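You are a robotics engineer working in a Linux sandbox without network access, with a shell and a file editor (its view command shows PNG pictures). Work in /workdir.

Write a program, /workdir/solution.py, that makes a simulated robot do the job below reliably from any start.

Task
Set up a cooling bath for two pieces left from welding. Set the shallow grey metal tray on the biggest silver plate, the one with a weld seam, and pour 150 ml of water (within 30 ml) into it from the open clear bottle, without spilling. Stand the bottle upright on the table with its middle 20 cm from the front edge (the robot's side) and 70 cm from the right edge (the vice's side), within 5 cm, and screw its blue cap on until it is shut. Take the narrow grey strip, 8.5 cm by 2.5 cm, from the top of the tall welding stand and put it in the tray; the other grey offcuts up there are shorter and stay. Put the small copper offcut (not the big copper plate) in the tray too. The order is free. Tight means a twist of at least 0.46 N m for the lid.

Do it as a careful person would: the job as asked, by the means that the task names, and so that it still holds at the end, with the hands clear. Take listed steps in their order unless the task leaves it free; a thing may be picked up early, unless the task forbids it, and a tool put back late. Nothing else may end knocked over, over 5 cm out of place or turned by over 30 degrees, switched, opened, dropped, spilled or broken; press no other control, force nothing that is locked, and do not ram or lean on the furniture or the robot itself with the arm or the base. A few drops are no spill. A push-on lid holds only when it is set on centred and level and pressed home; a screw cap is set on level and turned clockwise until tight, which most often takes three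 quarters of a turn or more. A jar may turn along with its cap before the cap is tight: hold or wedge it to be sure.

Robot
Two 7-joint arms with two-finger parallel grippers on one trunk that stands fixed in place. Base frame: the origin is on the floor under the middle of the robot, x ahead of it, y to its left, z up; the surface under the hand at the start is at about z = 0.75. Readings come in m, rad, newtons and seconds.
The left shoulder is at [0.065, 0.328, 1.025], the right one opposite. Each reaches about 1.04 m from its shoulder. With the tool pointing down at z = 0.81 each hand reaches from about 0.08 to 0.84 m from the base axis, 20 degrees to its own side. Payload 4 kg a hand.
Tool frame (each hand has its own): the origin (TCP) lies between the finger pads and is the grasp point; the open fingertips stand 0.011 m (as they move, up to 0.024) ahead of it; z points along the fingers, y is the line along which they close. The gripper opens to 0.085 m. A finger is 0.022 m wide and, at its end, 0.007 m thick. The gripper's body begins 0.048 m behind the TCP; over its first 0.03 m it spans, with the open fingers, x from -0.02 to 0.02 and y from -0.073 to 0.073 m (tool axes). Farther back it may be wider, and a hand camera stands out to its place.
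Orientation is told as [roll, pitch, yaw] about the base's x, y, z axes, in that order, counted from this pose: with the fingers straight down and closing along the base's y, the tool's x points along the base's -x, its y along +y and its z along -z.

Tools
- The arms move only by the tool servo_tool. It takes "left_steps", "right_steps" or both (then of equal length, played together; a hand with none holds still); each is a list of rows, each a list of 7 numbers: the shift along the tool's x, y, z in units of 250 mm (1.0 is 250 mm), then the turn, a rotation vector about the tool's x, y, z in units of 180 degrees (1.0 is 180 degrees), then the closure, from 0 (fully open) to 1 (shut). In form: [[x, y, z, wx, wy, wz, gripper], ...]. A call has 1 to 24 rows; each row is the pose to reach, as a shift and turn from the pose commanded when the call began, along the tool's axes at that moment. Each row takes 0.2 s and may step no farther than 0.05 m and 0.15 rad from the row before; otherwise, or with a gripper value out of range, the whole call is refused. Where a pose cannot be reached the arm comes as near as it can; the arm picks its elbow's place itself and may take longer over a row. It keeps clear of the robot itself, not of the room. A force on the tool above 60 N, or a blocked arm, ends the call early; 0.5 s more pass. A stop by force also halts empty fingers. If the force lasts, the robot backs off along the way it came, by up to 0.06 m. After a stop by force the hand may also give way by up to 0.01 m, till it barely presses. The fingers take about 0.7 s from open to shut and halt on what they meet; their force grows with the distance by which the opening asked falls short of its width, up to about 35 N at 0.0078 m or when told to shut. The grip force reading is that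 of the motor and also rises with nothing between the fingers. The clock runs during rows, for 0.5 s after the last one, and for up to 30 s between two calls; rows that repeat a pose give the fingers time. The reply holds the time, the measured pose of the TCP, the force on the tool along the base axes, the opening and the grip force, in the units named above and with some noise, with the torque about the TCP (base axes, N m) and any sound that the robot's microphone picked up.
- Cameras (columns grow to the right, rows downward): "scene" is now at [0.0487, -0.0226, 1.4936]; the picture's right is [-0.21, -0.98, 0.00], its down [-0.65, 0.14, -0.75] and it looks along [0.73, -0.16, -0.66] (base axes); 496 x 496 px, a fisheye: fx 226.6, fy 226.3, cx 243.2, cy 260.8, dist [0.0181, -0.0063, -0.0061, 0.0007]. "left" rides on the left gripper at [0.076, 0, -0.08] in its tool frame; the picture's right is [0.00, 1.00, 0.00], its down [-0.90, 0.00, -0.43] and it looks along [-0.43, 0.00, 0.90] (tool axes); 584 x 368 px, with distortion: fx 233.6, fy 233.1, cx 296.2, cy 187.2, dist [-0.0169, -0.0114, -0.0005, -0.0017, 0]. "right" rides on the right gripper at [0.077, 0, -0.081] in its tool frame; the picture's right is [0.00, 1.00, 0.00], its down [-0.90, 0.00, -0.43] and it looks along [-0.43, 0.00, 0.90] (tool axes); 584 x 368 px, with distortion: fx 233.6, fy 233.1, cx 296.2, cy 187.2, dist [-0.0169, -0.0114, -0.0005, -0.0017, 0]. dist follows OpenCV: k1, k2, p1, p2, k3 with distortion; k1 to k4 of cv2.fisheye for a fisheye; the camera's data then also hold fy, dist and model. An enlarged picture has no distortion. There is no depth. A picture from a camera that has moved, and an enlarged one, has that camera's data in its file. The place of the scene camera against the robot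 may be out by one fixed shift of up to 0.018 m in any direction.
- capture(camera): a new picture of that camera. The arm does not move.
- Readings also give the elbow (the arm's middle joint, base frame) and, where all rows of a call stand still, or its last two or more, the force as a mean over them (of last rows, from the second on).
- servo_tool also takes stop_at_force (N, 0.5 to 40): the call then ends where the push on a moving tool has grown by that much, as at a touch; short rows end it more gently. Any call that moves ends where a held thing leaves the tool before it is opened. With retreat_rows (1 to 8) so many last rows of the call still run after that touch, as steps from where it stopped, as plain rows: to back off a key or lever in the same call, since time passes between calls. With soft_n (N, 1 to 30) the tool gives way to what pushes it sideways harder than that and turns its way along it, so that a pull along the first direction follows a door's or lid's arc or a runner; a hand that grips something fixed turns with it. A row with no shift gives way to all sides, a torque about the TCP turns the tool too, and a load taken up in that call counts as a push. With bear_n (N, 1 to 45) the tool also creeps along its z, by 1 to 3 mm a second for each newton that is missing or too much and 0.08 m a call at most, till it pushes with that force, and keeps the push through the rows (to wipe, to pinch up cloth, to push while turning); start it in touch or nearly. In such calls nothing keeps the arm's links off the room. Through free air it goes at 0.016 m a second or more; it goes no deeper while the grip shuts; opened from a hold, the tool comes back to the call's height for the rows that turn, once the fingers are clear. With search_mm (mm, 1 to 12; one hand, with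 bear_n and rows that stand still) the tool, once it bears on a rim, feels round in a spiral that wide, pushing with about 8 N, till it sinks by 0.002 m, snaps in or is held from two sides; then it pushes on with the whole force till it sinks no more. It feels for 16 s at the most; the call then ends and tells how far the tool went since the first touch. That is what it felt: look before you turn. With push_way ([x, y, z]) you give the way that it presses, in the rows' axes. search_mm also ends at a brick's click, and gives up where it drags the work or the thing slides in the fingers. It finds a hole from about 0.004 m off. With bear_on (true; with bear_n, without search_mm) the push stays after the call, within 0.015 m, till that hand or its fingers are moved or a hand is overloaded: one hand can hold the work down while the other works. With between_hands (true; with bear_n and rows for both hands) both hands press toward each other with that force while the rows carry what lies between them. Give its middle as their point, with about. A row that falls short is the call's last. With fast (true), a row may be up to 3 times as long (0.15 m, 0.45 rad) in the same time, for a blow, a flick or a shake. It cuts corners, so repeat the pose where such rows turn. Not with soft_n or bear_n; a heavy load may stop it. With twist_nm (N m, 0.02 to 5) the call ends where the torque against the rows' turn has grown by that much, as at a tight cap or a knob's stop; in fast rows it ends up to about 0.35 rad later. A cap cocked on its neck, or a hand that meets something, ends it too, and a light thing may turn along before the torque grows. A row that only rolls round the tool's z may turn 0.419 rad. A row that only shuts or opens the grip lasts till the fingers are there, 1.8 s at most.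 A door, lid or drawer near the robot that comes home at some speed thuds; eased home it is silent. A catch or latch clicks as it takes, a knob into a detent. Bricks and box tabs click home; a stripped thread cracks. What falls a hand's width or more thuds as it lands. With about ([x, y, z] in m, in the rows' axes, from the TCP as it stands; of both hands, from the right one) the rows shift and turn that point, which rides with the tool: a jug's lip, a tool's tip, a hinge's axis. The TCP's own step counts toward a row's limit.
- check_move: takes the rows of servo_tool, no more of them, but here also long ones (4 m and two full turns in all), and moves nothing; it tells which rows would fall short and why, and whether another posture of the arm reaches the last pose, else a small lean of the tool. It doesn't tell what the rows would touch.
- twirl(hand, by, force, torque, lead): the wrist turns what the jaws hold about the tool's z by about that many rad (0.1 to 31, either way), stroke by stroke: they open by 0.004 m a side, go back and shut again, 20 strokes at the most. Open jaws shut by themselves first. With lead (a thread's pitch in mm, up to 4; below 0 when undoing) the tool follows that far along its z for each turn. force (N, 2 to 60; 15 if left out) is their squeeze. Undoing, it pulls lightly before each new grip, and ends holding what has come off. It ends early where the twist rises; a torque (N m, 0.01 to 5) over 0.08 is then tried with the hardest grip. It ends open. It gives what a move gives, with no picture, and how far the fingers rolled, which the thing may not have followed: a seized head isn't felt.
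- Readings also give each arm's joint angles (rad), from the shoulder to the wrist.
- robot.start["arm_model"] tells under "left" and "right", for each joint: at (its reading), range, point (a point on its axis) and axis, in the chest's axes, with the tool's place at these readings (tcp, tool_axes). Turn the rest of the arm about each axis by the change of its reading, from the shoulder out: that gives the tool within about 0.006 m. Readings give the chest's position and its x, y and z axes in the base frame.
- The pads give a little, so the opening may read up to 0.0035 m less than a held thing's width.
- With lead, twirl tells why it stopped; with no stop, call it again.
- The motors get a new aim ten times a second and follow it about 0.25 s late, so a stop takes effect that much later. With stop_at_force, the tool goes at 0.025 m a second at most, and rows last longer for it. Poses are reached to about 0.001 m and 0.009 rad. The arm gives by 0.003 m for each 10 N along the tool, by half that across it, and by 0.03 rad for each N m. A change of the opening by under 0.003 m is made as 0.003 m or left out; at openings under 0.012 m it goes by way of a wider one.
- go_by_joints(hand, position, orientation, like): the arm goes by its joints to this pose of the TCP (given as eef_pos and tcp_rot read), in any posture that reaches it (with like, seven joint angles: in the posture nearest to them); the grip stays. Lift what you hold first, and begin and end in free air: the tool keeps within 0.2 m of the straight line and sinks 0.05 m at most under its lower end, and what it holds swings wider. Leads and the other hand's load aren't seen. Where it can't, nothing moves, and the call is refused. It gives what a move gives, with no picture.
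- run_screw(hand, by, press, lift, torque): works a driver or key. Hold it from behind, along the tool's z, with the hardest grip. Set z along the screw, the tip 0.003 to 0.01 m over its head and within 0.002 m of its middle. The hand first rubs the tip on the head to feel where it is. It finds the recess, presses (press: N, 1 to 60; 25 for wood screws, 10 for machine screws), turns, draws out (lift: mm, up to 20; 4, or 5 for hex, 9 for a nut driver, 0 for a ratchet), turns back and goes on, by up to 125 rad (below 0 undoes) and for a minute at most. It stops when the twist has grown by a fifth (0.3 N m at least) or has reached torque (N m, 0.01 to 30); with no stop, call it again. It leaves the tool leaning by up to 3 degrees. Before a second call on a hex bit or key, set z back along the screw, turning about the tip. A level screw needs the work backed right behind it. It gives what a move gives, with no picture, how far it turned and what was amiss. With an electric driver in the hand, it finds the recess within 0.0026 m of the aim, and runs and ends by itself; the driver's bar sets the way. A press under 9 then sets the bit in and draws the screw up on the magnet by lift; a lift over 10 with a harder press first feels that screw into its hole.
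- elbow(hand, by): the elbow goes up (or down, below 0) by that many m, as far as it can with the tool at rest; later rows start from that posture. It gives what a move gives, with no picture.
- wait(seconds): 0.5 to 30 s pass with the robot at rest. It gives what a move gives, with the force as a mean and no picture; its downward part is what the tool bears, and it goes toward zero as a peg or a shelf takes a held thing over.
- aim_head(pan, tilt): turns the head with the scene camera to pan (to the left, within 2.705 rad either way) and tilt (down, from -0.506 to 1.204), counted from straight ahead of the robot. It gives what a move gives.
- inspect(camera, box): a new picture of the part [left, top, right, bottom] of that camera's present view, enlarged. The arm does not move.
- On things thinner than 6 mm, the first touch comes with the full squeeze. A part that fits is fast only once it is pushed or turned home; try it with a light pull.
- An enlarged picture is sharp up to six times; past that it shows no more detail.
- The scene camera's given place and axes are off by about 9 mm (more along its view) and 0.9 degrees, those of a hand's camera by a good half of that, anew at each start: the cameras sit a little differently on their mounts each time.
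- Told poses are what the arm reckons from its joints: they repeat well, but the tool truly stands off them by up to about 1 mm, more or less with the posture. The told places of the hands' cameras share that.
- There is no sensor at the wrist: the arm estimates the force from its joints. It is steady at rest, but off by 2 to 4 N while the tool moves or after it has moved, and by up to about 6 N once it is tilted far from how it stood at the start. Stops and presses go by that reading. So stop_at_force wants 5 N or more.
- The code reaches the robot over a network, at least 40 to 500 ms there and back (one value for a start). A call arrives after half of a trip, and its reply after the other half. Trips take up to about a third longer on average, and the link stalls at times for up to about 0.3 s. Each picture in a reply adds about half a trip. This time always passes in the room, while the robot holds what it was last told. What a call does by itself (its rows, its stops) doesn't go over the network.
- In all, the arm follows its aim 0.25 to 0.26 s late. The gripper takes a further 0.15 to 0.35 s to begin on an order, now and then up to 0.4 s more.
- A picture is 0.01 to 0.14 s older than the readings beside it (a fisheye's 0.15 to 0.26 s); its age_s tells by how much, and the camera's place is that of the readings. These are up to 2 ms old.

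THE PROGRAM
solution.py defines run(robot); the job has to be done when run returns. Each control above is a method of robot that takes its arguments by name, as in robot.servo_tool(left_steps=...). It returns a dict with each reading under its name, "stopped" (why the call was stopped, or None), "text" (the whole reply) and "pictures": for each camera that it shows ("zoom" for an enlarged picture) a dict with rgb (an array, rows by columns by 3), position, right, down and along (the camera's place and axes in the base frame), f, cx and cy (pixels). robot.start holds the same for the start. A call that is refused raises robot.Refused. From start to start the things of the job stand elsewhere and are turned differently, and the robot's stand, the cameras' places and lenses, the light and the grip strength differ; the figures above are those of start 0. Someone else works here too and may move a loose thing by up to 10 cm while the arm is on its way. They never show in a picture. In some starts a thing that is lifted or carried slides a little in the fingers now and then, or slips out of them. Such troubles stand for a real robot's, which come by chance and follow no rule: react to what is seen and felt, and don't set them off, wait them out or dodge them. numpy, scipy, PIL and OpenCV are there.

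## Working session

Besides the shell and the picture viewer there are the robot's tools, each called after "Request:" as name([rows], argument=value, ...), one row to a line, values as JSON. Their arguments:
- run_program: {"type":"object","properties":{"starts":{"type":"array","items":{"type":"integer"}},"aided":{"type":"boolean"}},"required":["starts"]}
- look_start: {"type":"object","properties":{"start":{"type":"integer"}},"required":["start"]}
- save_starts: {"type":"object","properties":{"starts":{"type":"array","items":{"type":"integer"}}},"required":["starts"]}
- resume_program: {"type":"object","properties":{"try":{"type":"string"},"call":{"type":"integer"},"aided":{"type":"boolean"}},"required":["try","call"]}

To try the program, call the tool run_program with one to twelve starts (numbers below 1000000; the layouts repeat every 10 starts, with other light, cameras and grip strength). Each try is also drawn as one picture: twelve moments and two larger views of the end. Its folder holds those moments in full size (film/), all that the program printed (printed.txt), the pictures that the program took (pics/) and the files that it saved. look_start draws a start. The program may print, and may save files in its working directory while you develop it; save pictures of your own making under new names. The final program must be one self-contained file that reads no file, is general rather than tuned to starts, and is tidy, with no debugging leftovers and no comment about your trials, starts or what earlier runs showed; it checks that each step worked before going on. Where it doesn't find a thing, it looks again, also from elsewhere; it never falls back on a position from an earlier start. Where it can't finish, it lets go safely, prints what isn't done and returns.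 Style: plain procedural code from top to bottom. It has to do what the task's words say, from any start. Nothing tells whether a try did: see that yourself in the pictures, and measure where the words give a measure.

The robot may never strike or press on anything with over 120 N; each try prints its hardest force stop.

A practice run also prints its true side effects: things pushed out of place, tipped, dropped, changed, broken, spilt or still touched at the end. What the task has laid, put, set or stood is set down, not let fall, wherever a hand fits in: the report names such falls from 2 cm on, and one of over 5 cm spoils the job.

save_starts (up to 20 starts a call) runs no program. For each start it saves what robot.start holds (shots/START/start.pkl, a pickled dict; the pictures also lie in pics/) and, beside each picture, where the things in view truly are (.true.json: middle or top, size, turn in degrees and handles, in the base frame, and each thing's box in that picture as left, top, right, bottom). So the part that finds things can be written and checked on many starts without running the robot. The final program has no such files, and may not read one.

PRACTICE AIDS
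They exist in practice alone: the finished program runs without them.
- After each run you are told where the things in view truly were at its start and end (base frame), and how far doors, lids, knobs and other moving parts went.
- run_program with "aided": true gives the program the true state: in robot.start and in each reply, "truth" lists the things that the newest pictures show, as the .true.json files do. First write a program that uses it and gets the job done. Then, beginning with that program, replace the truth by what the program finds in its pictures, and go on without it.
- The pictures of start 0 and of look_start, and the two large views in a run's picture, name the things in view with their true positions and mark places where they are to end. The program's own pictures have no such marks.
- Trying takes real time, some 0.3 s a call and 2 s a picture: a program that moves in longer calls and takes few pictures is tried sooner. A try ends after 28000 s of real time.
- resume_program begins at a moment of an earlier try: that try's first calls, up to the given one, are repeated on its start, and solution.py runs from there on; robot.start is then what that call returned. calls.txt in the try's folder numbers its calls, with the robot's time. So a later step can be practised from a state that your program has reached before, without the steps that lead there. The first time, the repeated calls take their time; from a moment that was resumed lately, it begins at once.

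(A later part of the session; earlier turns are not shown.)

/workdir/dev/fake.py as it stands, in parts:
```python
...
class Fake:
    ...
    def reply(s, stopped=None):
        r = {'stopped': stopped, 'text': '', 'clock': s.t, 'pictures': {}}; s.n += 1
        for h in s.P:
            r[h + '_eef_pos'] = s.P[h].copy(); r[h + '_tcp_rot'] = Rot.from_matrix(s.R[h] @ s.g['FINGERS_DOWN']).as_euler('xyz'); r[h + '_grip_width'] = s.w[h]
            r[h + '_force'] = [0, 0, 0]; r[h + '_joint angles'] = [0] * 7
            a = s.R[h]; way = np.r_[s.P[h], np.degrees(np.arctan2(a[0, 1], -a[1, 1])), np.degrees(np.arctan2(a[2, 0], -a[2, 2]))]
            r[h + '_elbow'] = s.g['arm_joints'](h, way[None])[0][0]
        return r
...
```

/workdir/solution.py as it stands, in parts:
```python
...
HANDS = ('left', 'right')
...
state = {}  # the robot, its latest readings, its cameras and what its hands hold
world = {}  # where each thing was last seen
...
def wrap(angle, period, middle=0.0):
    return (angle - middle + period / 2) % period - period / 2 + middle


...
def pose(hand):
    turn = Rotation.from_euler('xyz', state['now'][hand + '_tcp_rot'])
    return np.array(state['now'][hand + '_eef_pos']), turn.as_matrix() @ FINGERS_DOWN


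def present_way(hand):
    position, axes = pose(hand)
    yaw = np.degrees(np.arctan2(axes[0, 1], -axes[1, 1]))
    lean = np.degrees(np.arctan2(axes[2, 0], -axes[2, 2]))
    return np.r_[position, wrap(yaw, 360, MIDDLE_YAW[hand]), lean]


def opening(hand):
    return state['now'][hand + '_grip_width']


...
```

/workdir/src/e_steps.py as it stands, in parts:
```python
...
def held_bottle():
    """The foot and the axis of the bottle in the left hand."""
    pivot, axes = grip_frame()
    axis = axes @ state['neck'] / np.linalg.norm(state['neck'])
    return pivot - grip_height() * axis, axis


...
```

```bash
cd /workdir; cat > dev/shim.py <<'EOF'


# ======== development only
import pickle, builtins, traceback, time
OUT = open('log.txt', 'w')
def print(*a): builtins.print(*a, file=OUT, flush=True)
TRUE = {'sample tray': 'tray', 'welded sample plate': 'plate', 'water bottle': 'bottle', 'run-off strip': 'strip', 'copper offcut': 'copper', 'lid': 'cap', 'welding table': 'table'}
LOG = {'truth': {}, 'views': [], 'finds': [], 'water': []}
def spot_of(t):
    n = TRUE[t['name']]; yaw = t['yaw'] + (90 if t['size'][1] > t['size'][0] else 0)
    if n == 'table': return np.array([t['centre'][0] - 1.493 / 2, t['centre'][1] - 1.547 / 2, 0.75, 0.0])
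    return np.array([*t['centre'][:2], t['centre'][2] - t['size'][2] / 2, yaw], float)
def note_truth(reply):
    for t in reply.get('truth', []):
        if t['name'] in TRUE:
            n = TRUE[t['name']]; old = LOG['truth'].get(n)
            if old and (np.abs(np.array(old['centre']) - t['centre']).max() > 0.002 or abs(old['tilt'] - t['tilt']) > 1): print('   truth', state.get('now', {}).get('clock'), n, t['centre'], t['yaw'], t['tilt'])
            LOG['truth'][n] = t
_call = call
def call(tool, **a):
    r = _call(tool, **a); note_truth(r); LOG['n'] = LOG.get('n', 0) + 1
    if 'clock' in r and tool not in ('capture', 'inspect'):
        h = a.get('hand') or ('left' if 'left_steps' in a or tool == 'wait' else 'right')
        ex = [l for l in r['text'].split('\n') if not l.startswith(('left', 'right', 'chest', 'head', 'clock', 'stopped'))]
        print(LOG['n'], r['clock'], tool[:5], h[0], len(a.get(h + '_steps', [])), np.round(present_way(h), 4).tolist()[:3], np.round(present_way(h)[3:], 1), 'w', r[h + '_grip_width'], 'Fz', r[h + '_force'][2], 'q', np.round(r[h + '_joint angles'], 1).tolist(), 'ez', r[h + '_elbow'][2], (r['stopped'] or '')[:75], ex or '')
    return r
_as_view = as_view
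def as_view(camera, picture):
    v = _as_view(camera, picture); v['truth'] = dict(LOG['truth']); v['id'] = len(LOG['views']); v['call'] = LOG.get('n', 0)
    v['tool'] = {h: pose(h) for h in HANDS}; v['width'] = {h: opening(h) for h in HANDS}
    LOG['views'].append(v); return v
def traced(name, result=False):
    f = globals()[name]
    def g(*a, **k):
        print('>>', name, [x for x in a if isinstance(x, (str, int, float))])
        r = f(*a, **k)
        if result: print('<<', name, np.round(r, 4) if isinstance(r, (float, np.ndarray)) else r)
        return r
    globals()[name] = g
for _n in ('survey', 'search', 'search_stand', 'search_table', 'fetch_piece', 'move_tray', 'set_tray_down', 'make_room', 'take_bottle', 'stand_bottle', 'grip_anew', 'pour', 'tip_bottle', 'screw_cap_on', 'place_bottle', 'leave_bottle', 'find_dropped', 'unfold', 'set_down_anywhere'):
    if _n in globals(): traced(_n)
for _n in ('lay_in_tray', 'water_level', 'locate_neck', 'fetch_cap', 'seat_cap', 'tighten_cap', 'touch_down', 'table_corner'):
    if _n in globals(): traced(_n, True)
_find = find
def find(name, views, near=None):
    t0 = time.process_time()
    LOG['finds'].append(dict(name=name, views=[v['id'] for v in views], near=None if near is None else near.copy(), world={k: v.copy() for k, v in world.items()},
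                             fix={k: v.copy() for k, v in state['mount fix'].items()}, capped=state['capped'], call=LOG.get('n', 0)))
    spot = _find(name, views, near); LOG['finds'][-1]['spot'] = None if spot is None else spot.copy()
    t = LOG['truth'].get(name); err = ''
    if t and spot is not None:
        s = spot_of(t); err = 'err mm %s yaw %.1f' % (np.round((spot[:3] - s[:3]) * 1000, 1), 0 if name in ('cap', 'bottle') else wrap(spot[3] - s[3], 180))
    print('   find#%d' % (len(LOG['finds']) - 1), name, [(v['camera'][0], v['id']) for v in views][-4:], None if spot is None else np.round(spot, 4).tolist(), err, 'cpu %.1f' % (time.process_time() - t0))
    return spot
_watch = watch_bottle
def watch_bottle():
    _watch(); foot, axis = held_bottle(); t = LOG['truth'].get('bottle')
    print('   neck', np.round(state['neck'] * 1000, 1), 'middle', np.round(foot + 0.109 * axis, 4), 'tilt %.1f' % np.degrees(np.arccos(min(axis[2], 1))), t and ('true', t['centre'], t['tilt']))
_water_line = water_line
def water_line(view, foot, axis, levels):
    r = _water_line(view, foot, axis, levels); LOG['water'].append(dict(view=view['id'], foot=foot, axis=axis, fix=state['mount fix']['left'].copy()))
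    print('   line', view['id'], np.round(levels[r.argmax()], 4), np.round(r.max(), 2)); return r
_safely = let_go_safely
def let_go_safely():
    print('!! TROUBLE', traceback.format_exc()); builtins.print('TROUBLE', traceback.format_exc().strip().split('\n')[-1]); _safely()
_run = run
def run(robot):
    note_truth(robot.start)
    try: _run(robot)
    except Exception as e:
        print(traceback.format_exc()); builtins.print('CRASH', repr(e))
    finally:
        print('END', {k: np.round(v, 4).tolist() for k, v in world.items()})
        for v in LOG['views']: v['rgb'] = cv2.imencode('.png', v['rgb'])[1]
        LOG['fix'] = state['mount fix']
        pickle.dump(LOG, open('log.pkl', 'wb'))
EOF
cat > dev/build.sh <<'EOF'
#!/bin/sh
cd /workdir
case "$1" in
 log) cat src/*.py dev/shim.py > solution.py;;
 final) cat src/*.py > solution.py;;
esac
python -m py_compile solution.py
EOF
rm dev/truthfind.py; sh dev/build.sh log; cat dev/fake.py; cat dev/ev.sh; cat dev/lg.py
```

```text
"""Kinematic stand-in for the robot: tests planning and control flow with true places."""
import sys, json, pickle, time, traceback, numpy as np
sys.path.insert(0, '/workdir/dev')
from scipy.spatial.transform import Rotation as Rot
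from lg import program
NAMES = {'sample tray': 'tray', 'welded sample plate': 'plate', 'water bottle': 'bottle', 'run-off strip': 'strip', 'copper offcut': 'copper', 'lid': 'cap', 'welding table': 'table'}
def layout(n):
    T = {}
    for c in ('scene', 'left', 'right'):
        for t in json.load(open('/workdir/shots/%d/pics/000_%s.true.json' % (n, c)))['things']:
            if t['name'] in NAMES:
                T[NAMES[t['name']]] = np.array([*t['centre'][:2], t['centre'][2] - t['size'][2] / 2, t['yaw'] + (90 if t['size'][1] > t['size'][0] else 0)], float)
    T['table'] = np.array([T['table'][0] - 1.493 / 2, T['table'][1] - 1.547 / 2, .75, 0])
    T.setdefault('cap', T['table'] + [.22, .58, 0, 0]); T.setdefault('strip', T['table'] + [.422, 1.197, .41, 0])
    return T
class Fake:
    class Refused(Exception): pass
    def __init__(s, g, n, T, verbose):
        s.g, s.T, s.v = g, T, verbose; s.start = pickle.load(open('/workdir/shots/%d/start.pkl' % n, 'rb')); s.t = 0; s.n = 0
        s.P = {h: np.array(s.start[h + '_eef_pos']) for h in g['HANDS']}
        s.R = {h: Rot.from_euler('xyz', s.start[h + '_tcp_rot']).as_matrix() @ g['FINGERS_DOWN'] for h in g['HANDS']}
        s.w = {h: .085 for h in g['HANDS']}; s.held = {h: None for h in g['HANDS']}; s.notes = []; s.level = s.full = .079 + .003 * n; s.events = {}; s.rows = {}
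    def reply(s, stopped=None):
        r = {'stopped': stopped, 'text': '', 'clock': s.t, 'pictures': {}}; s.n += 1
        for h in s.P:
            r[h + '_eef_pos'] = s.P[h].copy(); r[h + '_tcp_rot'] = Rot.from_matrix(s.R[h] @ s.g['FINGERS_DOWN']).as_euler('xyz'); r[h + '_grip_width'] = s.w[h]
            r[h + '_force'] = [0, 0, 0]; r[h + '_joint angles'] = [0] * 7
            a = s.R[h]; way = np.r_[s.P[h], np.degrees(np.arctan2(a[0, 1], -a[1, 1])), np.degrees(np.arctan2(a[2, 0], -a[2, 2]))]
            r[h + '_elbow'] = s.g['arm_joints'](h, way[None])[0][0]
        return r
    def floor(s, p, skip=()):
        z = 1.16 if p[2] > 1.15 and p[0] > s.T['table'][0] + .35 and 1.17 < p[1] - s.T['table'][1] < 1.345 else .75
        for n, top in (('plate', .006), ('tray', .003)):
            if n in skip: continue
            o = p[:3] - s.T[n][:3]; L, W, _ = s.g['SIZE'][n]
            if abs(o @ s.g['heading'](s.T[n][3])) < L / 2 and abs(o @ s.g['heading'](s.T[n][3] + 90)) < W / 2: z = max(z, s.T[n][2] + top)
        return z
    def yaw(s, h): return np.degrees(np.arctan2(s.R[h][0, 1], -s.R[h][1, 1]))
    def ride(s, h):
        for n, (o, y) in (s.held[h] or {}).items():
            s.T[n] = np.r_[s.P[h] + s.R[h] @ o, s.yaw(h) + y]
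    def servo_tool(s, left_steps=None, right_steps=None, stop_at_force=None, **k):
        for h, rows in (('left', left_steps), ('right', right_steps)):
            if rows is None: continue
            assert 1 <= len(rows) <= 24
            P0, R0 = s.P[h].copy(), s.R[h].copy(); s.t += .7
            for r in rows:
                P, R = P0 + R0 @ np.array(r[:3]) * .25, R0 @ Rot.from_rotvec(np.array(r[3:6]) * np.pi).as_matrix()
                assert np.linalg.norm(P - s.P[h]) <= .05 and Rot.from_matrix(R.T @ s.R[h]).magnitude() <= .15, 'row too long'
                s.P[h], s.R[h] = P, R; s.t += .2; s.ride(h); s.grip(h, .085 * (1 - r[6]))
                if s.held[h]:
                    n = next(iter(s.held[h])); s.rows[n] = s.rows.get(n, 0) + 1
                    if n == 'bottle':
                        tilt = np.degrees(np.arccos(np.clip((R @ s.axis)[2], -1, 1))); kept = .058 + (90 - tilt) * .0054
                        if kept < s.level:
                            s.level = kept; lip = s.T['bottle'][:3] + R @ s.axis * .218
                            if s.g['apart'](lip, s.T['tray']) > .035: s.notes.append('spill')
                    if s.events.get(n) == s.rows[n]:
                        if n == 'bottle':
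                            turn = Rot.from_rotvec([0, .07, 0]).as_matrix(); o, y = s.held[h][n]; s.held[h][n] = (turn @ (o - .021 * s.axis), y); s.axis = turn @ s.axis; s.ride(h)
                        else:
                            z = s.T[n][2]; fall = z - s.floor(s.T[n][:3] + [0, 0, .02], (n,))
                            if fall > .05 and n in ('strip', 'copper') and s.g['apart'](s.T[n], s.T['tray']) < .07: s.notes.append('high fall')
                            for m in s.held[h]: s.T[m][2] -= fall
                            s.held[h] = None; s.w[h] = 0; return s.reply('the held thing left the tool')
                tip = P + R[:, 2] * s.g['tip_reach'](s.w[h]) - .011 * abs(R[2, 0]) * np.array([0, 0, 1])
                sink = s.floor(tip + [0, 0, .02], ('tray',) if 'tray' in (s.held[h] or {}) else ()) - tip[2]
                if s.held[h]:
                    n = next(iter(s.held[h]))
                    if abs(R[2, 1]) < .1:
                        f = s.floor(s.T[n][:3] + [0, 0, .02], (n,))
                        if n == 'cap' and s.g['apart'](s.T['cap'], s.T['bottle']) < .01: f = .75 + .209
                        sink = max(sink, f - s.T[n][2])
                if sink > 1e-4:
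                    s.P[h] = s.P[h] + [0, 0, sink]; s.ride(h)
                    if not stop_at_force and sink > .001 and 'bear_n' not in k: s.notes.append('crash %s' % np.round(P, 3))
                    return s.reply('force')
        return s.reply()
    def grip(s, h, w):
        if s.held[h] and w > s.w[h] + .002:
            for n in s.held[h]:
                if n != 'cap' and abs(s.T[n][2] - s.floor(s.T[n][:3] + [0, 0, .01], (n, 'tray') if n in ('tray', 'bottle') else ())) > .008: s.notes.append('dropped ' + n)
            s.held[h] = None
        if s.held[h]: return
        if w < s.w[h]:
            for n, width, near, dz in (('strip', .026, .035, .02), ('copper', .026, .02, .02), ('cap', .0373, .01, .025), ('tray', .003, .085, .034), ('bottle', .078, .01, .095), ('bottle', .078, .01, .118)):
                if w < width <= s.w[h] and s.g['apart'](s.P[h], s.T[n]) < near + .012 * (n in ('strip', 'copper')) and abs(s.P[h][2] - s.T[n][2] - dz) < .012:
                    names = [n] + [m for m in ('strip', 'copper') if n == 'tray' and s.g['apart'](s.T[m], s.T['tray']) < .06] + ['cap'] * bool(n == 'bottle' and s.T['cap'][2] > .9)
                    s.held[h] = {m: (s.R[h].T @ (s.T[m][:3] - s.P[h]), s.T[m][3] - s.yaw(h)) for m in names}; w = width
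                    if n == 'bottle': s.axis = s.R[h][2].copy()
                    break
        s.w[h] = w
    def go_by_joints(s, hand, position, orientation, like=None):
        s.P[hand] = np.array(position); s.R[hand] = Rot.from_euler('xyz', orientation).as_matrix() @ s.g['FINGERS_DOWN']; s.t += 9; return s.reply()
    def capture(s, camera):
        return {'pictures': {camera: s.start['pictures'][camera]}}
    def inspect(s, camera, box):
        p = dict(s.start['pictures'][camera]); p.pop('dist'); return {'pictures': {'zoom': p}}
    def twirl(s, **k):
        s.held['left']['cap'] = (s.R['left'].T @ (s.T['cap'][:3] - s.P['left']), 0); s.held['right'] = None; s.w['right'] = .055; s.t += 30; r = s.reply('the twist at the wrist rose to the torque asked for'); r['fingers rolled'] = 3.9; return r
    def wait(s, seconds): s.t += seconds; return s.reply()
    def aim_head(s, **k): return s.reply()
    def elbow(s, **k): return s.reply()
def trial(n, move=None, verbose=False, events={}, late=None):
    g = program(); T = layout(n)
    if move and not late: move(T)
    robot = Fake(g, n, T, verbose); said = []; robot.events = events
    def find(name, views, near=None):
        if near is not None and (np.abs(T[name][:2] - near[:2]).max() > .125 or abs(T[name][2] - near[2]) > .1): return None
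        if near is None and T[name][2] > .9: return None
        return T[name].copy()
    g.update(calibrate=lambda v: (0, 0), table_corner=lambda *a: T['table'].copy(), find=find,
             fit_round=lambda n, v, near: (T['bottle'][:3] + [0, 0, .2012], .6), find_ring_edge_on=lambda *a: T['bottle'][:3] + robot.R['left'] @ robot.axis * .2012,
             water_line=lambda v, f, a, levels: .2 + .5 * np.exp(-((levels - robot.level) / .001) ** 2), print=lambda *a: said.append(' '.join(map(str, a))))
    steps = []
    for name in ('make_room', 'set_tray_down', 'lay_in_tray', 'search', 'stand_bottle', 'let_go_safely', 'look_closely'):
        def wrapper(*a, f=g[name], name=name, **k):
            if name == 'look_closely':
                if late and a[1] == late and not said.count(''): said.append(''); move(T)
                return f(*a, **k)
            steps.append(name[:8] + ''.join(' ' + x[0] for x in a if isinstance(x, str)))
            if name == 'let_go_safely':
                tb = traceback.extract_tb(sys.exc_info()[2]); steps.append(repr(sys.exc_info()[1]) + ' ' + '>'.join('%s:%d' % (f.name, f.lineno) for f in tb[1:] if f.name != 'wrapper'))
            return f(*a, **k)
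        g[name] = wrapper
    t = time.time(); g['run'](robot)
    ap = g['apart']; goal = T['table'] + [.2, .7, 0, 0]; ml = (robot.full - robot.level) * 4657
    ok = ap(T['tray'], T['plate']) < .02 and ap(T['strip'], T['tray']) < .06 and ap(T['copper'], T['tray']) < .06 and ap(T['bottle'], goal) < .04 and ap(T['cap'], T['bottle']) < .005 and abs(ml - 150) < 20
    return ok and not robot.notes and not any(said), '%d calls %d s cpu %.0f ml %.0f off %.3f %s %s %s' % (robot.n, robot.t, time.time() - t, ml, ap(T['bottle'], goal), ','.join(steps)[:900], robot.notes[:3], [x for x in said if x])
def shifter(seed):
    def move(T):
        r = np.random.default_rng(seed); g = program('/workdir/src/a_head.py', '/workdir/src/b_motion.py')
        name = ['tray', 'bottle', 'copper', 'cap', 'plate'][seed % 5]; rad = dict(tray=.1, bottle=.04, copper=.033, cap=.02, plate=.095)
        for _ in range(200):
            a = r.uniform(0, 360); p = T[name] + np.r_[g['heading'](a) * r.uniform(.05, .1), r.uniform(-20, 20)]; c = p - T['table']
            if all(g['apart'](p, T[m]) > rad[m] + rad[name] for m in rad if m != name) and c[0] > rad[name] and not (c[0] > .32 - rad[name] and c[1] < .545 + rad[name]) and c[0] < .57 - rad[name] and not (c[0] > .345 - rad[name] and c[1] > 1.165 - rad[name]) and c[1] < 1.28 - rad[name]:
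                T[name] = p; break
    return move
KINDS = ['tray', 'bottle', 'copper', 'cap', 'plate']
def job(a):
    mode, n, seed = a
    if mode == 'plain': ok, text = trial(n)
    elif mode == 'shift': ok, text = trial(n, shifter(seed), late='cap' if seed % 5 == 3 else None); text = KINDS[seed % 5] + ' ' + text
    else:
        name = ['tray', 'bottle', 'copper', 'cap', 'strip'][seed % 5]; row = int(np.random.default_rng(seed).integers(4, dict(bottle=250, strip=70).get(name, 35)))
        ok, text = trial(n, events={name: row}); text = '%s@%d %s' % (name, row, text)
    return a, ok, text
if __name__ == '__main__':
    from multiprocessing import Pool
    jobs = [('plain', n, None) for n in range(10)] if len(sys.argv) < 2 else [(sys.argv[1], s // 5 % 10, s) for s in (range(int(sys.argv[2]), int(sys.argv[3])) if len(sys.argv) == 4 else eval(sys.argv[2]))]
    bad = 0
    with Pool(2) as p:
        for a, ok, text in p.imap(job, jobs):
            bad += not ok
            if not ok or len(jobs) <= 10 or 'let_go' in text: print(a, ok, text, flush=True)
    print('bad', bad, 'of', len(jobs))
#!/bin/sh
# condensed log: $1 folder, $2 first line pattern, $3 lines
grep -n -A$3 -m1 "$2" $1/log.txt | sed -e 's/ q \[[^]]*\]//' -e 's/^[0-9]*[-:]//' -e 's/ ez [0-9.]*//' -e 's/stopped in row \([0-9]*\) ([a-z ]*)/STOP\1/' -e 's/the force on the tool changed.*/force/' | cut -c1-130
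import pickle, sys, numpy as np, cv2, glob
from PIL import Image, ImageDraw
def load(run):
    d = glob.glob('/workdir/runs/%03d_*' % run)[0] if isinstance(run, int) else run
    L = pickle.load(open(d + '/log.pkl', 'rb'))
    for v in L['views']: v['rgb'] = cv2.imdecode(v['rgb'], cv2.IMREAD_UNCHANGED)
    L['dir'] = d
    return L
def show(ims, n=3, scale=1.0, labels=None, out='/tmp/m.png'):
    ims = [Image.fromarray(np.clip(i, 0, 255).astype(np.uint8)).convert('RGB') for i in ims]
    ims = [im.resize((int(im.width * scale), int(im.height * scale)), Image.LANCZOS) for im in ims]
    w = max(i.width for i in ims); h = max(i.height for i in ims)
    M = Image.new('RGB', (w * n, h * ((len(ims) + n - 1) // n))); d = ImageDraw.Draw(M)
    for i, im in enumerate(ims):
        M.paste(im, ((i % n) * w, (i // n) * h))
        if labels: d.text(((i % n) * w + 3, (i // n) * h + 3), str(labels[i]), fill=(255, 255, 0))
    M.save(out)
def program(*parts):
    g = {}
    for p in parts or sorted(glob.glob('/workdir/src/*.py')): exec(compile(open(p).read(), p, 'exec'), g)
    return g
```

Request:
run_program(starts=[20,21,22,23], aided=true)

```text
start 20: the program ran to its end; ended at 528 s after 225 calls; force stops 0; side effects: none; picture: runs/016_start20/film.png
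truly, at the start (base frame, m): sample tray middle [0.374, 0.015, 0.765], turned -153.0 degrees; welded sample plate middle [0.542, -0.24, 0.753], turned -111.0 degrees; water bottle middle [0.356, -0.188, 0.859], turned 102.0 degrees; welding table middle [0.947, -0.126, 0.375], turned -90.0 degrees; run-off strip middle [0.622, 0.297, 1.161], turned -90.0 degrees; copper offcut middle [0.233, -0.048, 0.752], turned -21.0 degrees; stainless shim middle [0.617, 0.375, 1.161], turned -76.0 degrees; air valve middle [0.44, 0.441, 0.814], turned to 0.0 degrees (shut 0.0, open 90.0); steel offcut middle [0.715, 0.307, 1.162], turned -86.0 degrees; lid middle [0.42, -0.32, 0.758], turned -90.0 degrees; jig lever middle [0.33, 0.551, 0.819], turned to 0.0 degrees (shut 0.0, open 90.0); steel offcut middle [0.775, 0.314, 1.161], turned -88.0 degrees; scouring pad middle [0.56, -0.39, 0.761]
truly, at the end (base frame, m): sample tray middle [0.543, -0.236, 0.771], turned -111.0 degrees; welded sample plate middle [0.542, -0.24, 0.753], turned -111.0 degrees; water bottle middle [0.4, -0.199, 0.859], turned 102.0 degrees; welding table middle [0.947, -0.126, 0.375], turned -90.0 degrees; stainless shim middle [0.617, 0.375, 1.161], turned -76.0 degrees; lid middle [0.4, -0.199, 0.963], turned -55.0 degrees; air valve middle [0.44, 0.441, 0.814], turned to 0.0 degrees (shut 0.0, open 90.0); jig lever middle [0.33, 0.551, 0.819], turned to 0.0 degrees (shut 0.0, open 90.0); steel offcut middle [0.715, 0.307, 1.162], turned -86.0 degrees; marker pen middle [0.54, -0.57, 0.759], turned -75.0 degrees; scouring pad middle [0.56, -0.39, 0.761]; steel offcut middle [0.775, 0.314, 1.161], turned -88.0 degrees; steel block middle [0.66, -0.39, 0.775], turned -85.0 degrees
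truly, parts that move: air valve turns from 0 (shut) to 90 (open) degrees: 0 at the start, 0 to 0 on the way, 0 at the end; jig lever turns from 0 (shut) to 90 (open) degrees: 0 at the start, 0 to 0 on the way, 0 at the end; vice screw handle turns from 0 (shut) to 2448 (open) degrees: 0 at the start, 0 to 0 on the way, 0 at the end; vice jaw slides from 0 (shut) to 34 (open) mm: 0 at the start, 0 to 0 on the way, 0 at the end

start 21: the program ran to its end; ended at 500 s after 221 calls; force stops 0; side effects: none; picture: runs/016_start21/film.png
truly, at the start (base frame, m): sample tray middle [0.331, 0.083, 0.765], turned 64.0 degrees; welded sample plate middle [0.695, -0.24, 0.753], turned 89.0 degrees; water bottle middle [0.39, -0.207, 0.859], turned -127.0 degrees; welding table middle [0.997, -0.126, 0.375], turned -90.0 degrees; run-off strip middle [0.672, 0.297, 1.161], turned -90.0 degrees; copper offcut middle [0.282, -0.067, 0.752], turned -12.0 degrees; stainless shim middle [0.667, 0.375, 1.161], turned -76.0 degrees; air valve middle [0.49, 0.441, 0.814], turned to 0.0 degrees (shut 0.0, open 90.0); jig lever middle [0.38, 0.551, 0.819], turned to 0.0 degrees (shut 0.0, open 90.0); lid middle [0.47, -0.32, 0.758], turned -90.0 degrees; steel offcut middle [0.765, 0.307, 1.162], turned -86.0 degrees; scouring pad middle [0.61, -0.39, 0.761]
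truly, at the end (base frame, m): sample tray middle [0.693, -0.239, 0.771], turned 88.0 degrees; welded sample plate middle [0.695, -0.24, 0.753], turned 89.0 degrees; water bottle middle [0.449, -0.199, 0.859], turned -128.0 degrees; welding table middle [0.997, -0.126, 0.375], turned -90.0 degrees; stainless shim middle [0.667, 0.375, 1.161], turned -76.0 degrees; lid middle [0.449, -0.199, 0.964], turned 53.0 degrees; air valve middle [0.49, 0.441, 0.814], turned to 0.0 degrees (shut 0.0, open 90.0); jig lever middle [0.38, 0.551, 0.819], turned to 0.0 degrees (shut 0.0, open 90.0); marker pen middle [0.59, -0.57, 0.759], turned -75.0 degrees; steel offcut middle [0.765, 0.307, 1.162], turned -86.0 degrees; scouring pad middle [0.61, -0.39, 0.761]
truly, parts that move: air valve turns from 0 (shut) to 90 (open) degrees: 0 at the start, 0 to 0 on the way, 0 at the end; jig lever turns from 0 (shut) to 90 (open) degrees: 0 at the start, 0 to 0 on the way, 0 at the end; vice screw handle turns from 0 (shut) to 2448 (open) degrees: 0 at the start, 0 to 0 on the way, 0 at the end; vice jaw slides from 0 (shut) to 34 (open) mm: 0 at the start, 0 to 0 on the way, 0 at the end

start 22: the program ran to its end; ended at 287 s after 164 calls; force stops 0; side effects: water bottle is still touched; picture: runs/016_start22/film.png
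truly, at the start (base frame, m): sample tray middle [0.373, 0.271, 0.765], turned 2.0 degrees; welded sample plate middle [0.564, -0.179, 0.753], turned -3.0 degrees; water bottle middle [0.344, 0.033, 0.859], turned 4.0 degrees; welding table middle [0.947, -0.076, 0.375], turned -90.0 degrees; run-off strip middle [0.622, 0.347, 1.161], turned -90.0 degrees; copper offcut middle [0.319, -0.071, 0.752], turned -34.0 degrees; stainless shim middle [0.617, 0.425, 1.161], turned -76.0 degrees; steel offcut middle [0.715, 0.357, 1.162], turned -86.0 degrees; air valve middle [0.44, 0.491, 0.814], turned to 0.0 degrees (shut 0.0, open 90.0); lid middle [0.42, -0.27, 0.758], turned -90.0 degrees; steel offcut middle [0.775, 0.364, 1.161], turned -88.0 degrees; jig lever middle [0.33, 0.601, 0.819], turned to 0.0 degrees (shut 0.0, open 90.0); scouring pad middle [0.56, -0.34, 0.761]; marker pen middle [0.54, -0.52, 0.759], turned -75.0 degrees
truly, at the end (base frame, m): sample tray middle [0.565, -0.179, 0.771], turned -2.0 degrees; welded sample plate middle [0.564, -0.179, 0.753], turned -3.0 degrees; water bottle middle [0.419, -0.203, 0.889], turned 32.0 degrees; welding table middle [0.947, -0.076, 0.375], turned -90.0 degrees; run-off strip middle [0.595, -0.18, 0.761], turned 178.0 degrees; copper offcut middle [0.539, -0.177, 0.762], turned -2.0 degrees; lid middle [0.42, -0.27, 0.758], turned -90.0 degrees; scouring pad middle [0.56, -0.34, 0.761]; steel block middle [0.66, -0.34, 0.775], turned -85.0 degrees; 3 mm test coupon middle [0.6, 0.045, 0.751], turned -88.0 degrees; marker pen middle [0.54, -0.52, 0.759], turned -75.0 degrees; wire brush middle [0.785, -0.2, 0.77], turned -86.0 degrees; 3 mm test coupon middle [0.6, 0.115, 0.751], turned -93.0 degrees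; 1.5 mm test coupon middle [0.715, 0.045, 0.751], turned -91.0 degrees; vice screw handle middle [0.534, -0.779, 0.816], turned to 0.0 degrees (shut 0.0, open 2448.0); vice jaw middle [0.603, -0.76, 0.822], slid to 0.0 (shut 0.0, open 0.034)
truly, parts that move: air valve turns from 0 (shut) to 90 (open) degrees: 0 at the start, 0 to 0 on the way, 0 at the end; jig lever turns from 0 (shut) to 90 (open) degrees: 0 at the start, 0 to 0 on the way, 0 at the end; vice screw handle turns from 0 (shut) to 2448 (open) degrees: 0 at the start, 0 to 0 on the way, 0 at the end; vice jaw slides from 0 (shut) to 34 (open) mm: 0 at the start, 0 to 0 on the way, 0 at the end
TROUBLE Refused: row 1 steps farther than a row can; nothing moved
TROUBLE Refused: row 1 steps farther than a row can; nothing moved
TROUBLE Refused: row 1 steps farther than a row can; nothing moved
TROUBLE Refused: row 1 steps farther than a row can; nothing moved
TROUBLE Refused: row 1 steps farther than a row can; nothing moved
TROUBLE Refused: row 1 steps farther than a row can; nothing moved
TROUBLE Refused: row 1 steps farther than a row can; nothing moved
TROUBLE Refused: row 1 steps farther than a row can; nothing moved
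TROUBLE Refused: row 1 steps farther than a row can; nothing moved

start 23: the program ran to its end; ended at 444 s after 217 calls; force stops 0; side effects: none; picture: runs/016_start23/film.png
truly, at the start (base frame, m): sample tray middle [0.284, 0.214, 0.765], turned -165.0 degrees; welded sample plate middle [0.649, -0.229, 0.753], turned 155.0 degrees; water bottle middle [0.408, -0.153, 0.859], turned 16.0 degrees; welding table middle [0.947, -0.176, 0.375], turned -90.0 degrees; run-off strip middle [0.622, 0.247, 1.161], turned -90.0 degrees; copper offcut middle [0.428, 0.072, 0.752], turned 59.0 degrees; stainless shim middle [0.617, 0.325, 1.161], turned -76.0 degrees; air valve middle [0.44, 0.391, 0.814], turned to 0.0 degrees (shut 0.0, open 90.0); jig lever middle [0.33, 0.501, 0.819], turned to 0.0 degrees (shut 0.0, open 90.0); lid middle [0.42, -0.37, 0.758], turned -90.0 degrees; steel offcut middle [0.775, 0.264, 1.161], turned -88.0 degrees; scouring pad middle [0.56, -0.44, 0.761]
truly, at the end (base frame, m): sample tray middle [0.649, -0.228, 0.771], turned 154.0 degrees; welded sample plate middle [0.649, -0.229, 0.753], turned 155.0 degrees; water bottle middle [0.401, -0.248, 0.859], turned 12.0 degrees; welding table middle [0.947, -0.176, 0.375], turned -90.0 degrees; stainless shim middle [0.617, 0.325, 1.161], turned -76.0 degrees; lid middle [0.401, -0.248, 0.964], turned 54.0 degrees; air valve middle [0.44, 0.391, 0.814], turned to 0.0 degrees (shut 0.0, open 90.0); jig lever middle [0.33, 0.501, 0.819], turned to 0.0 degrees (shut 0.0, open 90.0); steel offcut middle [0.715, 0.257, 1.162], turned -86.0 degrees; scouring pad middle [0.56, -0.44, 0.761]; marker pen middle [0.54, -0.62, 0.759], turned -75.0 degrees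; steel block middle [0.66, -0.44, 0.775], turned -85.0 degrees; steel offcut middle [0.775, 0.264, 1.161], turned -88.0 degrees
truly, parts that move: air valve turns from 0 (shut) to 90 (open) degrees: 0 at the start, 0 to 0 on the way, 0 at the end; jig lever turns from 0 (shut) to 90 (open) degrees: 0 at the start, 0 to 0 on the way, 0 at the end; vice screw handle turns from 0 (shut) to 2448 (open) degrees: 0 at the start, 0 to 0 on the way, 0 at the end; vice jaw slides from 0 (shut) to 34 (open) mm: 0 at the start, 0 to 0 on the way, 0 at the end
```

```bash
cd /workdir; grep -E "^(>>|<<|!!|   find|   line|   neck|   truth|END)" runs/016_start20/log.txt | cut -c1-170 | grep -v "truth" | head -150
```

```text
>> survey []
>> unfold ['left']
>> unfold ['right']
>> table_corner [np.float64(-0.0363275950299523)]
<< table_corner [ 0.1996 -0.8969  0.75   -0.0363]
   find#0 bottle [('l', 9), ('r', 10), ('r', 11), ('r', 12)] [0.3558, -0.1862, 0.75, 0.0] err mm [-0.2  1.8  0. ] yaw 0.0 cpu 0.9
   find#1 tray [('l', 9), ('r', 10), ('r', 11), ('r', 12)] [0.3731, 0.0163, 0.75, 27.75] err mm [-0.9  1.3  0. ] yaw 0.8 cpu 10.5
   find#2 plate [('l', 9), ('r', 10), ('r', 11), ('r', 12)] [0.5413, -0.2379, 0.75, 69.0] err mm [-0.7  2.1  0. ] yaw 0.0 cpu 10.7
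   find#3 cap [('l', 9), ('r', 10), ('r', 11), ('r', 12)] [0.4194, -0.3184, 0.75, 0.0] err mm [-0.6  1.6  0. ] yaw 0.0 cpu 0.8
   find#4 copper [('l', 9), ('r', 10), ('r', 11), ('r', 12)] [0.2334, -0.0462, 0.75, 69.0] err mm [0.4 1.8 0. ] yaw 0.0 cpu 26.6
>> fetch_piece ['strip']
>> search ['strip']
>> search_stand []
   find#5 strip [('l', 13), ('l', 14)] [0.6209, 0.2978, 1.16, -1.0] err mm [-1.1  0.8 -0. ] yaw -1.0 cpu 0.8
   find#6 bottle [('s', 15)] [0.3561, -0.1871, 0.75, 0.0] err mm [0.1 0.9 0. ] yaw 0.0 cpu 0.0
   find#7 tray [('s', 16)] [0.373, 0.0163, 0.75, 27.75] err mm [-1.   1.3  0. ] yaw 0.8 cpu 0.4
   find#8 strip [('l', 17), ('l', 18)] [0.6214, 0.2973, 1.16, -1.0] err mm [-0.6  0.3 -0. ] yaw -1.0 cpu 0.7
>> touch_down ['left']
<< touch_down -0.0021
>> lay_in_tray ['left', 'strip']
   find#9 bottle [('s', 19)] [0.3561, -0.1871, 0.75, 0.0] err mm [0.1 0.9 0. ] yaw 0.0 cpu 0.0
   find#10 tray [('l', 20), ('s', 21)] [0.3733, 0.0154, 0.75, 27.0] err mm [-0.7  0.4  0. ] yaw 0.0 cpu 0.7
>> touch_down ['left']
<< touch_down 0.001
<< lay_in_tray True
   find#11 strip [('l', 22), ('l', 23)] [0.364, 0.0347, 0.753, 29.0] err mm [-0.  -0.3 -1. ] yaw 0.0 cpu 1.2
>> fetch_piece ['copper']
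   find#12 bottle [('s', 24)] [0.3561, -0.1871, 0.75, 0.0] err mm [0.1 0.9 0. ] yaw 0.0 cpu 0.0
   find#13 copper [('l', 26), ('l', 27)] [0.2323, -0.0463, 0.75, 69.0] err mm [-0.7  1.7  0. ] yaw 0.0 cpu 0.9
>> touch_down ['left']
<< touch_down -0.0023
>> lay_in_tray ['left', 'copper']
   find#14 bottle [('s', 28)] [0.3561, -0.1871, 0.75, 0.0] err mm [0.1 0.9 0. ] yaw 0.0 cpu 0.0
   find#15 tray [('l', 29), ('s', 30)] [0.3731, 0.0163, 0.75, 27.0] err mm [-0.9  1.3  0. ] yaw -1.0 cpu 0.6
>> touch_down ['left']
<< touch_down 0.001
<< lay_in_tray True
   find#16 copper [('l', 31), ('l', 32)] [0.3835, -0.0025, 0.753, 28.0] err mm [ 0.5  2.5 -1. ] yaw 0.0 cpu 1.0
>> move_tray []
   find#17 bottle [('s', 33)] [0.3561, -0.1871, 0.75, 0.0] err mm [0.1 0.9 0. ] yaw 0.0 cpu 0.1
   find#18 plate [('s', 34)] [0.541, -0.2389, 0.75, 69.0] err mm [-1.   1.1  0. ] yaw 0.0 cpu 0.4
   find#19 tray [('r', 35), ('r', 36)] [0.3717, 0.0145, 0.75, 27.0] err mm [-2.3 -0.5  0. ] yaw -1.0 cpu 0.6
>> set_tray_down ['right', 270]
   find#20 bottle [('s', 37)] [0.3561, -0.1871, 0.75, 0.0] err mm [0.1 0.9 0. ] yaw 0.0 cpu 0.0
>> touch_down ['right']
<< touch_down 0.0003
   find#21 tray [('r', 38), ('r', 39)] [0.5421, -0.235, 0.756, 69.0] err mm [-0.9  1.   0. ] yaw 0.0 cpu 0.7
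   find#22 plate [('s', 40)] None  cpu 0.3
>> move_tray []
>> pour []
>> take_bottle [0.118]
   find#23 bottle [('s', 41)] [0.3561, -0.1871, 0.75, 0.0] err mm [0.1 0.9 0. ] yaw 0.0 cpu 0.0
   find#24 bottle [('s', 42), ('l', 43), ('l', 44)] [0.3552, -0.1862, 0.75, 0.0] err mm [-0.8  1.8  0. ] yaw 0.0 cpu 0.1
   find#25 bottle [('s', 45)] [0.3561, -0.1871, 0.75, 0.0] err mm [0.1 0.9 0. ] yaw 0.0 cpu 0.0
   find#26 bottle [('s', 46)] [0.3561, -0.1871, 0.75, 0.0] err mm [0.1 0.9 0. ] yaw 0.0 cpu 0.0
   find#27 bottle [('s', 47)] [0.3561, -0.1871, 0.75, 0.0] err mm [0.1 0.9 0. ] yaw 0.0 cpu 0.0
   neck [ 0.   0.  83.2] middle [ 0.3558 -0.1862  0.8592] tilt 0.4 ('true', [0.355, -0.188, 0.859], 0)
   neck [-0.   0.  83.2] middle [ 0.3552 -0.1861  0.8868] tilt 0.2 ('true', [0.355, -0.188, 0.887], 1)
   neck [-5.2  0.  83.9] middle [ 0.3849 -0.2636  0.8875] tilt 3.5 ('true', [0.385, -0.265, 0.887], 0)
   neck [ 0.   0.  84.5] middle [ 0.3853 -0.2621  0.8882] tilt 3.3 ('true', [0.385, -0.264, 0.887], 4)
   neck [-3.6  0.  83.6] middle [ 0.3848 -0.263   0.8874] tilt 2.1 ('true', [0.384, -0.265, 0.887], 1)
   neck [-3.7  0.  84.4] middle [ 0.3847 -0.2627  0.8885] tilt 0.4 ('true', [0.384, -0.264, 0.887], 2)
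>> water_level []
>> tip_bottle [0, 2.5]
   neck [ 0.3  0.  84.3] middle [ 0.3839 -0.2626  0.8864] tilt 2.9 ('true', [0.383, -0.265, 0.885], 3)
   line 56 0.0904 0.67
>> tip_bottle [15, 2.5]
   neck [ 0.3  0.  83.4] middle [ 0.3906 -0.262   0.8928] tilt 14.8 ('true', [0.39, -0.264, 0.893], 15)
   line 58 0.0924 0.67
>> tip_bottle [30, 2.5]
   neck [ 0.6  0.  82.8] middle [ 0.3984 -0.26    0.8918] tilt 30.3 ('true', [0.398, -0.262, 0.892], 30)
   line 60 0.0936 0.67
<< water_level 0.092
>> tip_bottle [60, 3.0]
   neck [ 0.7  0.  82.6] middle [ 0.4117 -0.2575  0.8671] tilt 59.9 ('true', [0.411, -0.26, 0.868], 60)
>> tip_bottle [np.float64(87.87935484083854), 0.6]
>> tip_bottle [0, 3.0]
>> water_level []
>> tip_bottle [0, 2.5]
   neck [ 0.9  0.  83.2] middle [ 0.3859 -0.2635  0.888 ] tilt 0.2 ('true', [0.385, -0.266, 0.888], 0)
   line 64 0.0688 0.7
>> tip_bottle [15, 2.5]
   neck [-0.   0.  83.2] middle [ 0.3914 -0.2614  0.8937] tilt 14.8 ('true', [0.391, -0.264, 0.894], 15)
   line 66 0.0696 0.67
>> tip_bottle [30, 2.5]
   neck [ 0.   0.  83.2] middle [ 0.3991 -0.2605  0.8926] tilt 29.7 ('true', [0.398, -0.263, 0.893], 30)
   line 68 0.0704 0.69
<< water_level 0.07
>> tip_bottle [60, 3.0]
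   neck [ 0.9  0.  82.9] middle [ 0.4112 -0.2576  0.8668] tilt 60.1 ('true', [0.41, -0.26, 0.867], 60)
>> tip_bottle [np.float64(89.65119235875326), 0.6]
>> tip_bottle [0, 3.0]
>> water_level []
>> tip_bottle [0, 2.5]
   neck [-3.2  0.  83.5] middle [ 0.3852 -0.2628  0.8876] tilt 2.5 ('true', [0.385, -0.265, 0.887], 0)
   line 72 0.054 0.67
>> tip_bottle [15, 2.5]
   neck [ 0.   0.  84.1] middle [ 0.391  -0.2607  0.8943] tilt 15.0 ('true', [0.39, -0.263, 0.894], 15)
   line 74 0.0572 0.66
>> tip_bottle [30, 2.5]
   neck [ 0.2  0.  83.6] middle [ 0.398  -0.2605  0.8915] tilt 30.1 ('true', [0.397, -0.263, 0.892], 30)
   line 76 0.0592 0.66
<< water_level 0.056
>> tip_bottle [0, 3.0]
>> screw_cap_on []
>> stand_bottle []
   neck [ 0.   0.  83.7] middle [ 0.3998 -0.1966  0.8876] tilt 0.2 ('true', [0.399, -0.199, 0.887], 0)
>> touch_down ['left']
<< touch_down 0.0008
>> grip_anew [0.095]
   neck [  0.    0.  106.2] middle [ 0.4004 -0.1972  0.859 ] tilt 0.4 ('true', [0.4, -0.199, 0.859], 0)
>> locate_neck []
<< locate_neck [ 0.3987 -0.1972  0.9512]
>> fetch_cap [45.0]
   find#28 cap [('r', 82), ('r', 83)] [0.4188, -0.319, 0.75, 0.0] err mm [-1.2  1.   0. ] yaw 0.0 cpu 0.1
<< fetch_cap True
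>> seat_cap []
>> touch_down ['right']
<< touch_down 0.0088
<< seat_cap True
>> tighten_cap []
<< tighten_cap True
>> place_bottle []
>> leave_bottle []
   find#29 bottle [('s', 84)] [0.3967, -0.1962, 0.75, 0.0] err mm [-3.3  2.8  0. ] yaw 0.0 cpu 0.0
END {'table': [0.1996, -0.8969, 0.75, -0.0363], 'bottle': [0.3967, -0.1962, 0.75, 0.0], 'tray': [0.5421, -0.235, 0.756, 69.0], 'plate': [0.5413, -0.2379, 0.75, 69.0], 'co
```

```bash
cd /workdir; grep -n -B30 -A22 -m1 "!! TROUBLE" runs/016_start22/log.txt | cut -c1-190
```

```text
164-123 256.8 servo l 1 [0.3445, 0.0339, 0.8683] [-104.9   81. ] w 0.0775 Fz -0.7 q [-0.4, 1.2, -0.6, 2.1, 2.1, -0.9, -0.2] ez 1.1831  
165-   neck [ 0.   0.  83.2] middle [0.344  0.032  0.8593] tilt 0.1 ('true', [0.344, 0.033, 0.859], 0)
166-   truth 259.1 bottle [0.345, 0.033, 0.887] 4.0 0
167-125 259.1 servo l 7 [0.345, 0.0338, 0.8957] [-104.9   80.9] w 0.0775 Fz -4.4 q [-0.4, 1.1, -0.6, 2.1, 2.1, -0.9, -0.3] ez 1.2119  
168-   neck [-0.1  0.  83.7] middle [0.3445 0.0319 0.8872] tilt 0.1 ('true', [0.345, 0.033, 0.887], 0)
169-   truth 263.1 bottle [0.382, -0.104, 0.886] 19.0 0
170-127 263.1 servo l 15 [0.3818, -0.1028, 0.8954] [-90.6  80.9] w 0.0775 Fz -3.9 q [-0.2, 1.2, -0.8, 2.1, 1.3, -0.7, 0.3] ez 1.1679  
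171-   neck [-0.   0.  83.2] middle [ 0.3817 -0.1048  0.8864] tilt 0.2 ('true', [0.382, -0.104, 0.886], 0)
172-   truth 266.5 bottle [0.408, -0.207, 0.887] 29.0 0
173-129 266.5 servo l 12 [0.4084, -0.206, 0.8956] [-79.9  80.9] w 0.0775 Fz -5.3 q [0.1, 1.2, -0.8, 2.1, 0.7, -0.9, 0.5] ez 1.1752  
174-   neck [-0.   0.  83.2] middle [ 0.4087 -0.208   0.8866] tilt 0.3 ('true', [0.408, -0.207, 0.887], 0)
175->> water_level []
176->> tip_bottle [0, 2.5]
177-132 268.2 servo l 3 [0.4084, -0.2058, 0.8958] [-80.  81.] w 0.0775 Fz -5.4 q [0.1, 1.2, -0.8, 2.1, 0.7, -0.9, 0.5] ez 1.1749  
178-133 270.9 wait l 0 [0.4085, -0.2058, 0.8958] [-80.  81.] w 0.0775 Fz -5.4 q [0.1, 1.2, -0.8, 2.1, 0.7, -0.9, 0.5] ez 1.1749  
179-   neck [ 0.   0.  82.9] middle [ 0.4089 -0.2078  0.8865] tilt 0.2 ('true', [0.409, -0.207, 0.887], 0)
180-   line 54 0.0848 0.75
181->> tip_bottle [15, 2.5]
182-   truth 273.7 bottle [0.416, -0.206, 0.894] 30.0 15
183-136 273.7 servo l 8 [0.4182, -0.2044, 0.9028] [-79.9  80.9] w 0.0775 Fz -4.3 q [0.0, 1.3, -0.9, 2.0, 0.8, -0.7, 0.3] ez 1.1541  
184-137 276.4 wait l 0 [0.418, -0.2043, 0.9026] [-80.   80.9] w 0.0775 Fz -4.0 q [0.0, 1.3, -0.9, 2.0, 0.8, -0.7, 0.3] ez 1.1541  
185-   neck [-4.4  0.  86.9] middle [ 0.4171 -0.2068  0.8976] tilt 15.2 ('true', [0.416, -0.206, 0.894], 15)
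186-   line 56 0.0796 0.69
187->> tip_bottle [30, 2.5]
188-   truth 279.2 bottle [0.419, -0.204, 0.889] 32.0 30
189-140 279.2 servo l 8 [0.4236, -0.2022, 0.8972] [-80.   78.1] w 0.0775 Fz -3.6 q [-0.1, 1.4, -1.0, 1.9, 0.8, -0.5, 0.1] ez 1.118  
190-141 281.9 wait l 0 [0.4235, -0.202, 0.8971] [-80.   78.1] w 0.0775 Fz -4.2 q [-0.1, 1.4, -1.0, 1.9, 0.8, -0.5, 0.1] ez 1.118  
191-   neck [-22.3   0.   89.4] middle [ 0.4238 -0.204   0.897 ] tilt 31.9 ('true', [0.419, -0.203, 0.889], 30)
192-   line 58 0.0608 0.48
193->> tip_bottle [22, 2.5]
194:!! TROUBLE Traceback (most recent call last):
195-  File "solution.py", line 1722, in work_through
196-    step(*arguments)
197-    ~~~~^^^^^^^^^^^^
198-  File "solution.py", line 1780, in g
199-    r = f(*a, **k)
200-  File "solution.py", line 1520, in pour
201-    before, level = level, water_level()
202-                           ~~~~~~~~~~~^^
203-  File "solution.py", line 1780, in g
204-    r = f(*a, **k)
205-  File "solution.py", line 1482, in water_level
206-    tip_bottle(tilt, 2.5)
207-    ~~~~~~~~~~^^^^^^^^^^^
208-  File "solution.py", line 1780, in g
209-    r = f(*a, **k)
210-  File "solution.py", line 1473, in tip_bottle
211-    stopped = follow('left', poses)
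212-  File "solution.py", line 137, in follow
213-    stopped = call('servo_tool', **{hand + '_steps': rows}, **options)['stopped']
214-              ~~~~^^^^^^^^^^^^^^^^^^^^^^^^^^^^^^^^^^^^^^^^^^^^^^^^^^^^
215-  File "solution.py", line 1765, in call
216-    r = _call(tool, **a); note_truth(r); LOG['n'] = LOG.get('n', 0) + 1
```

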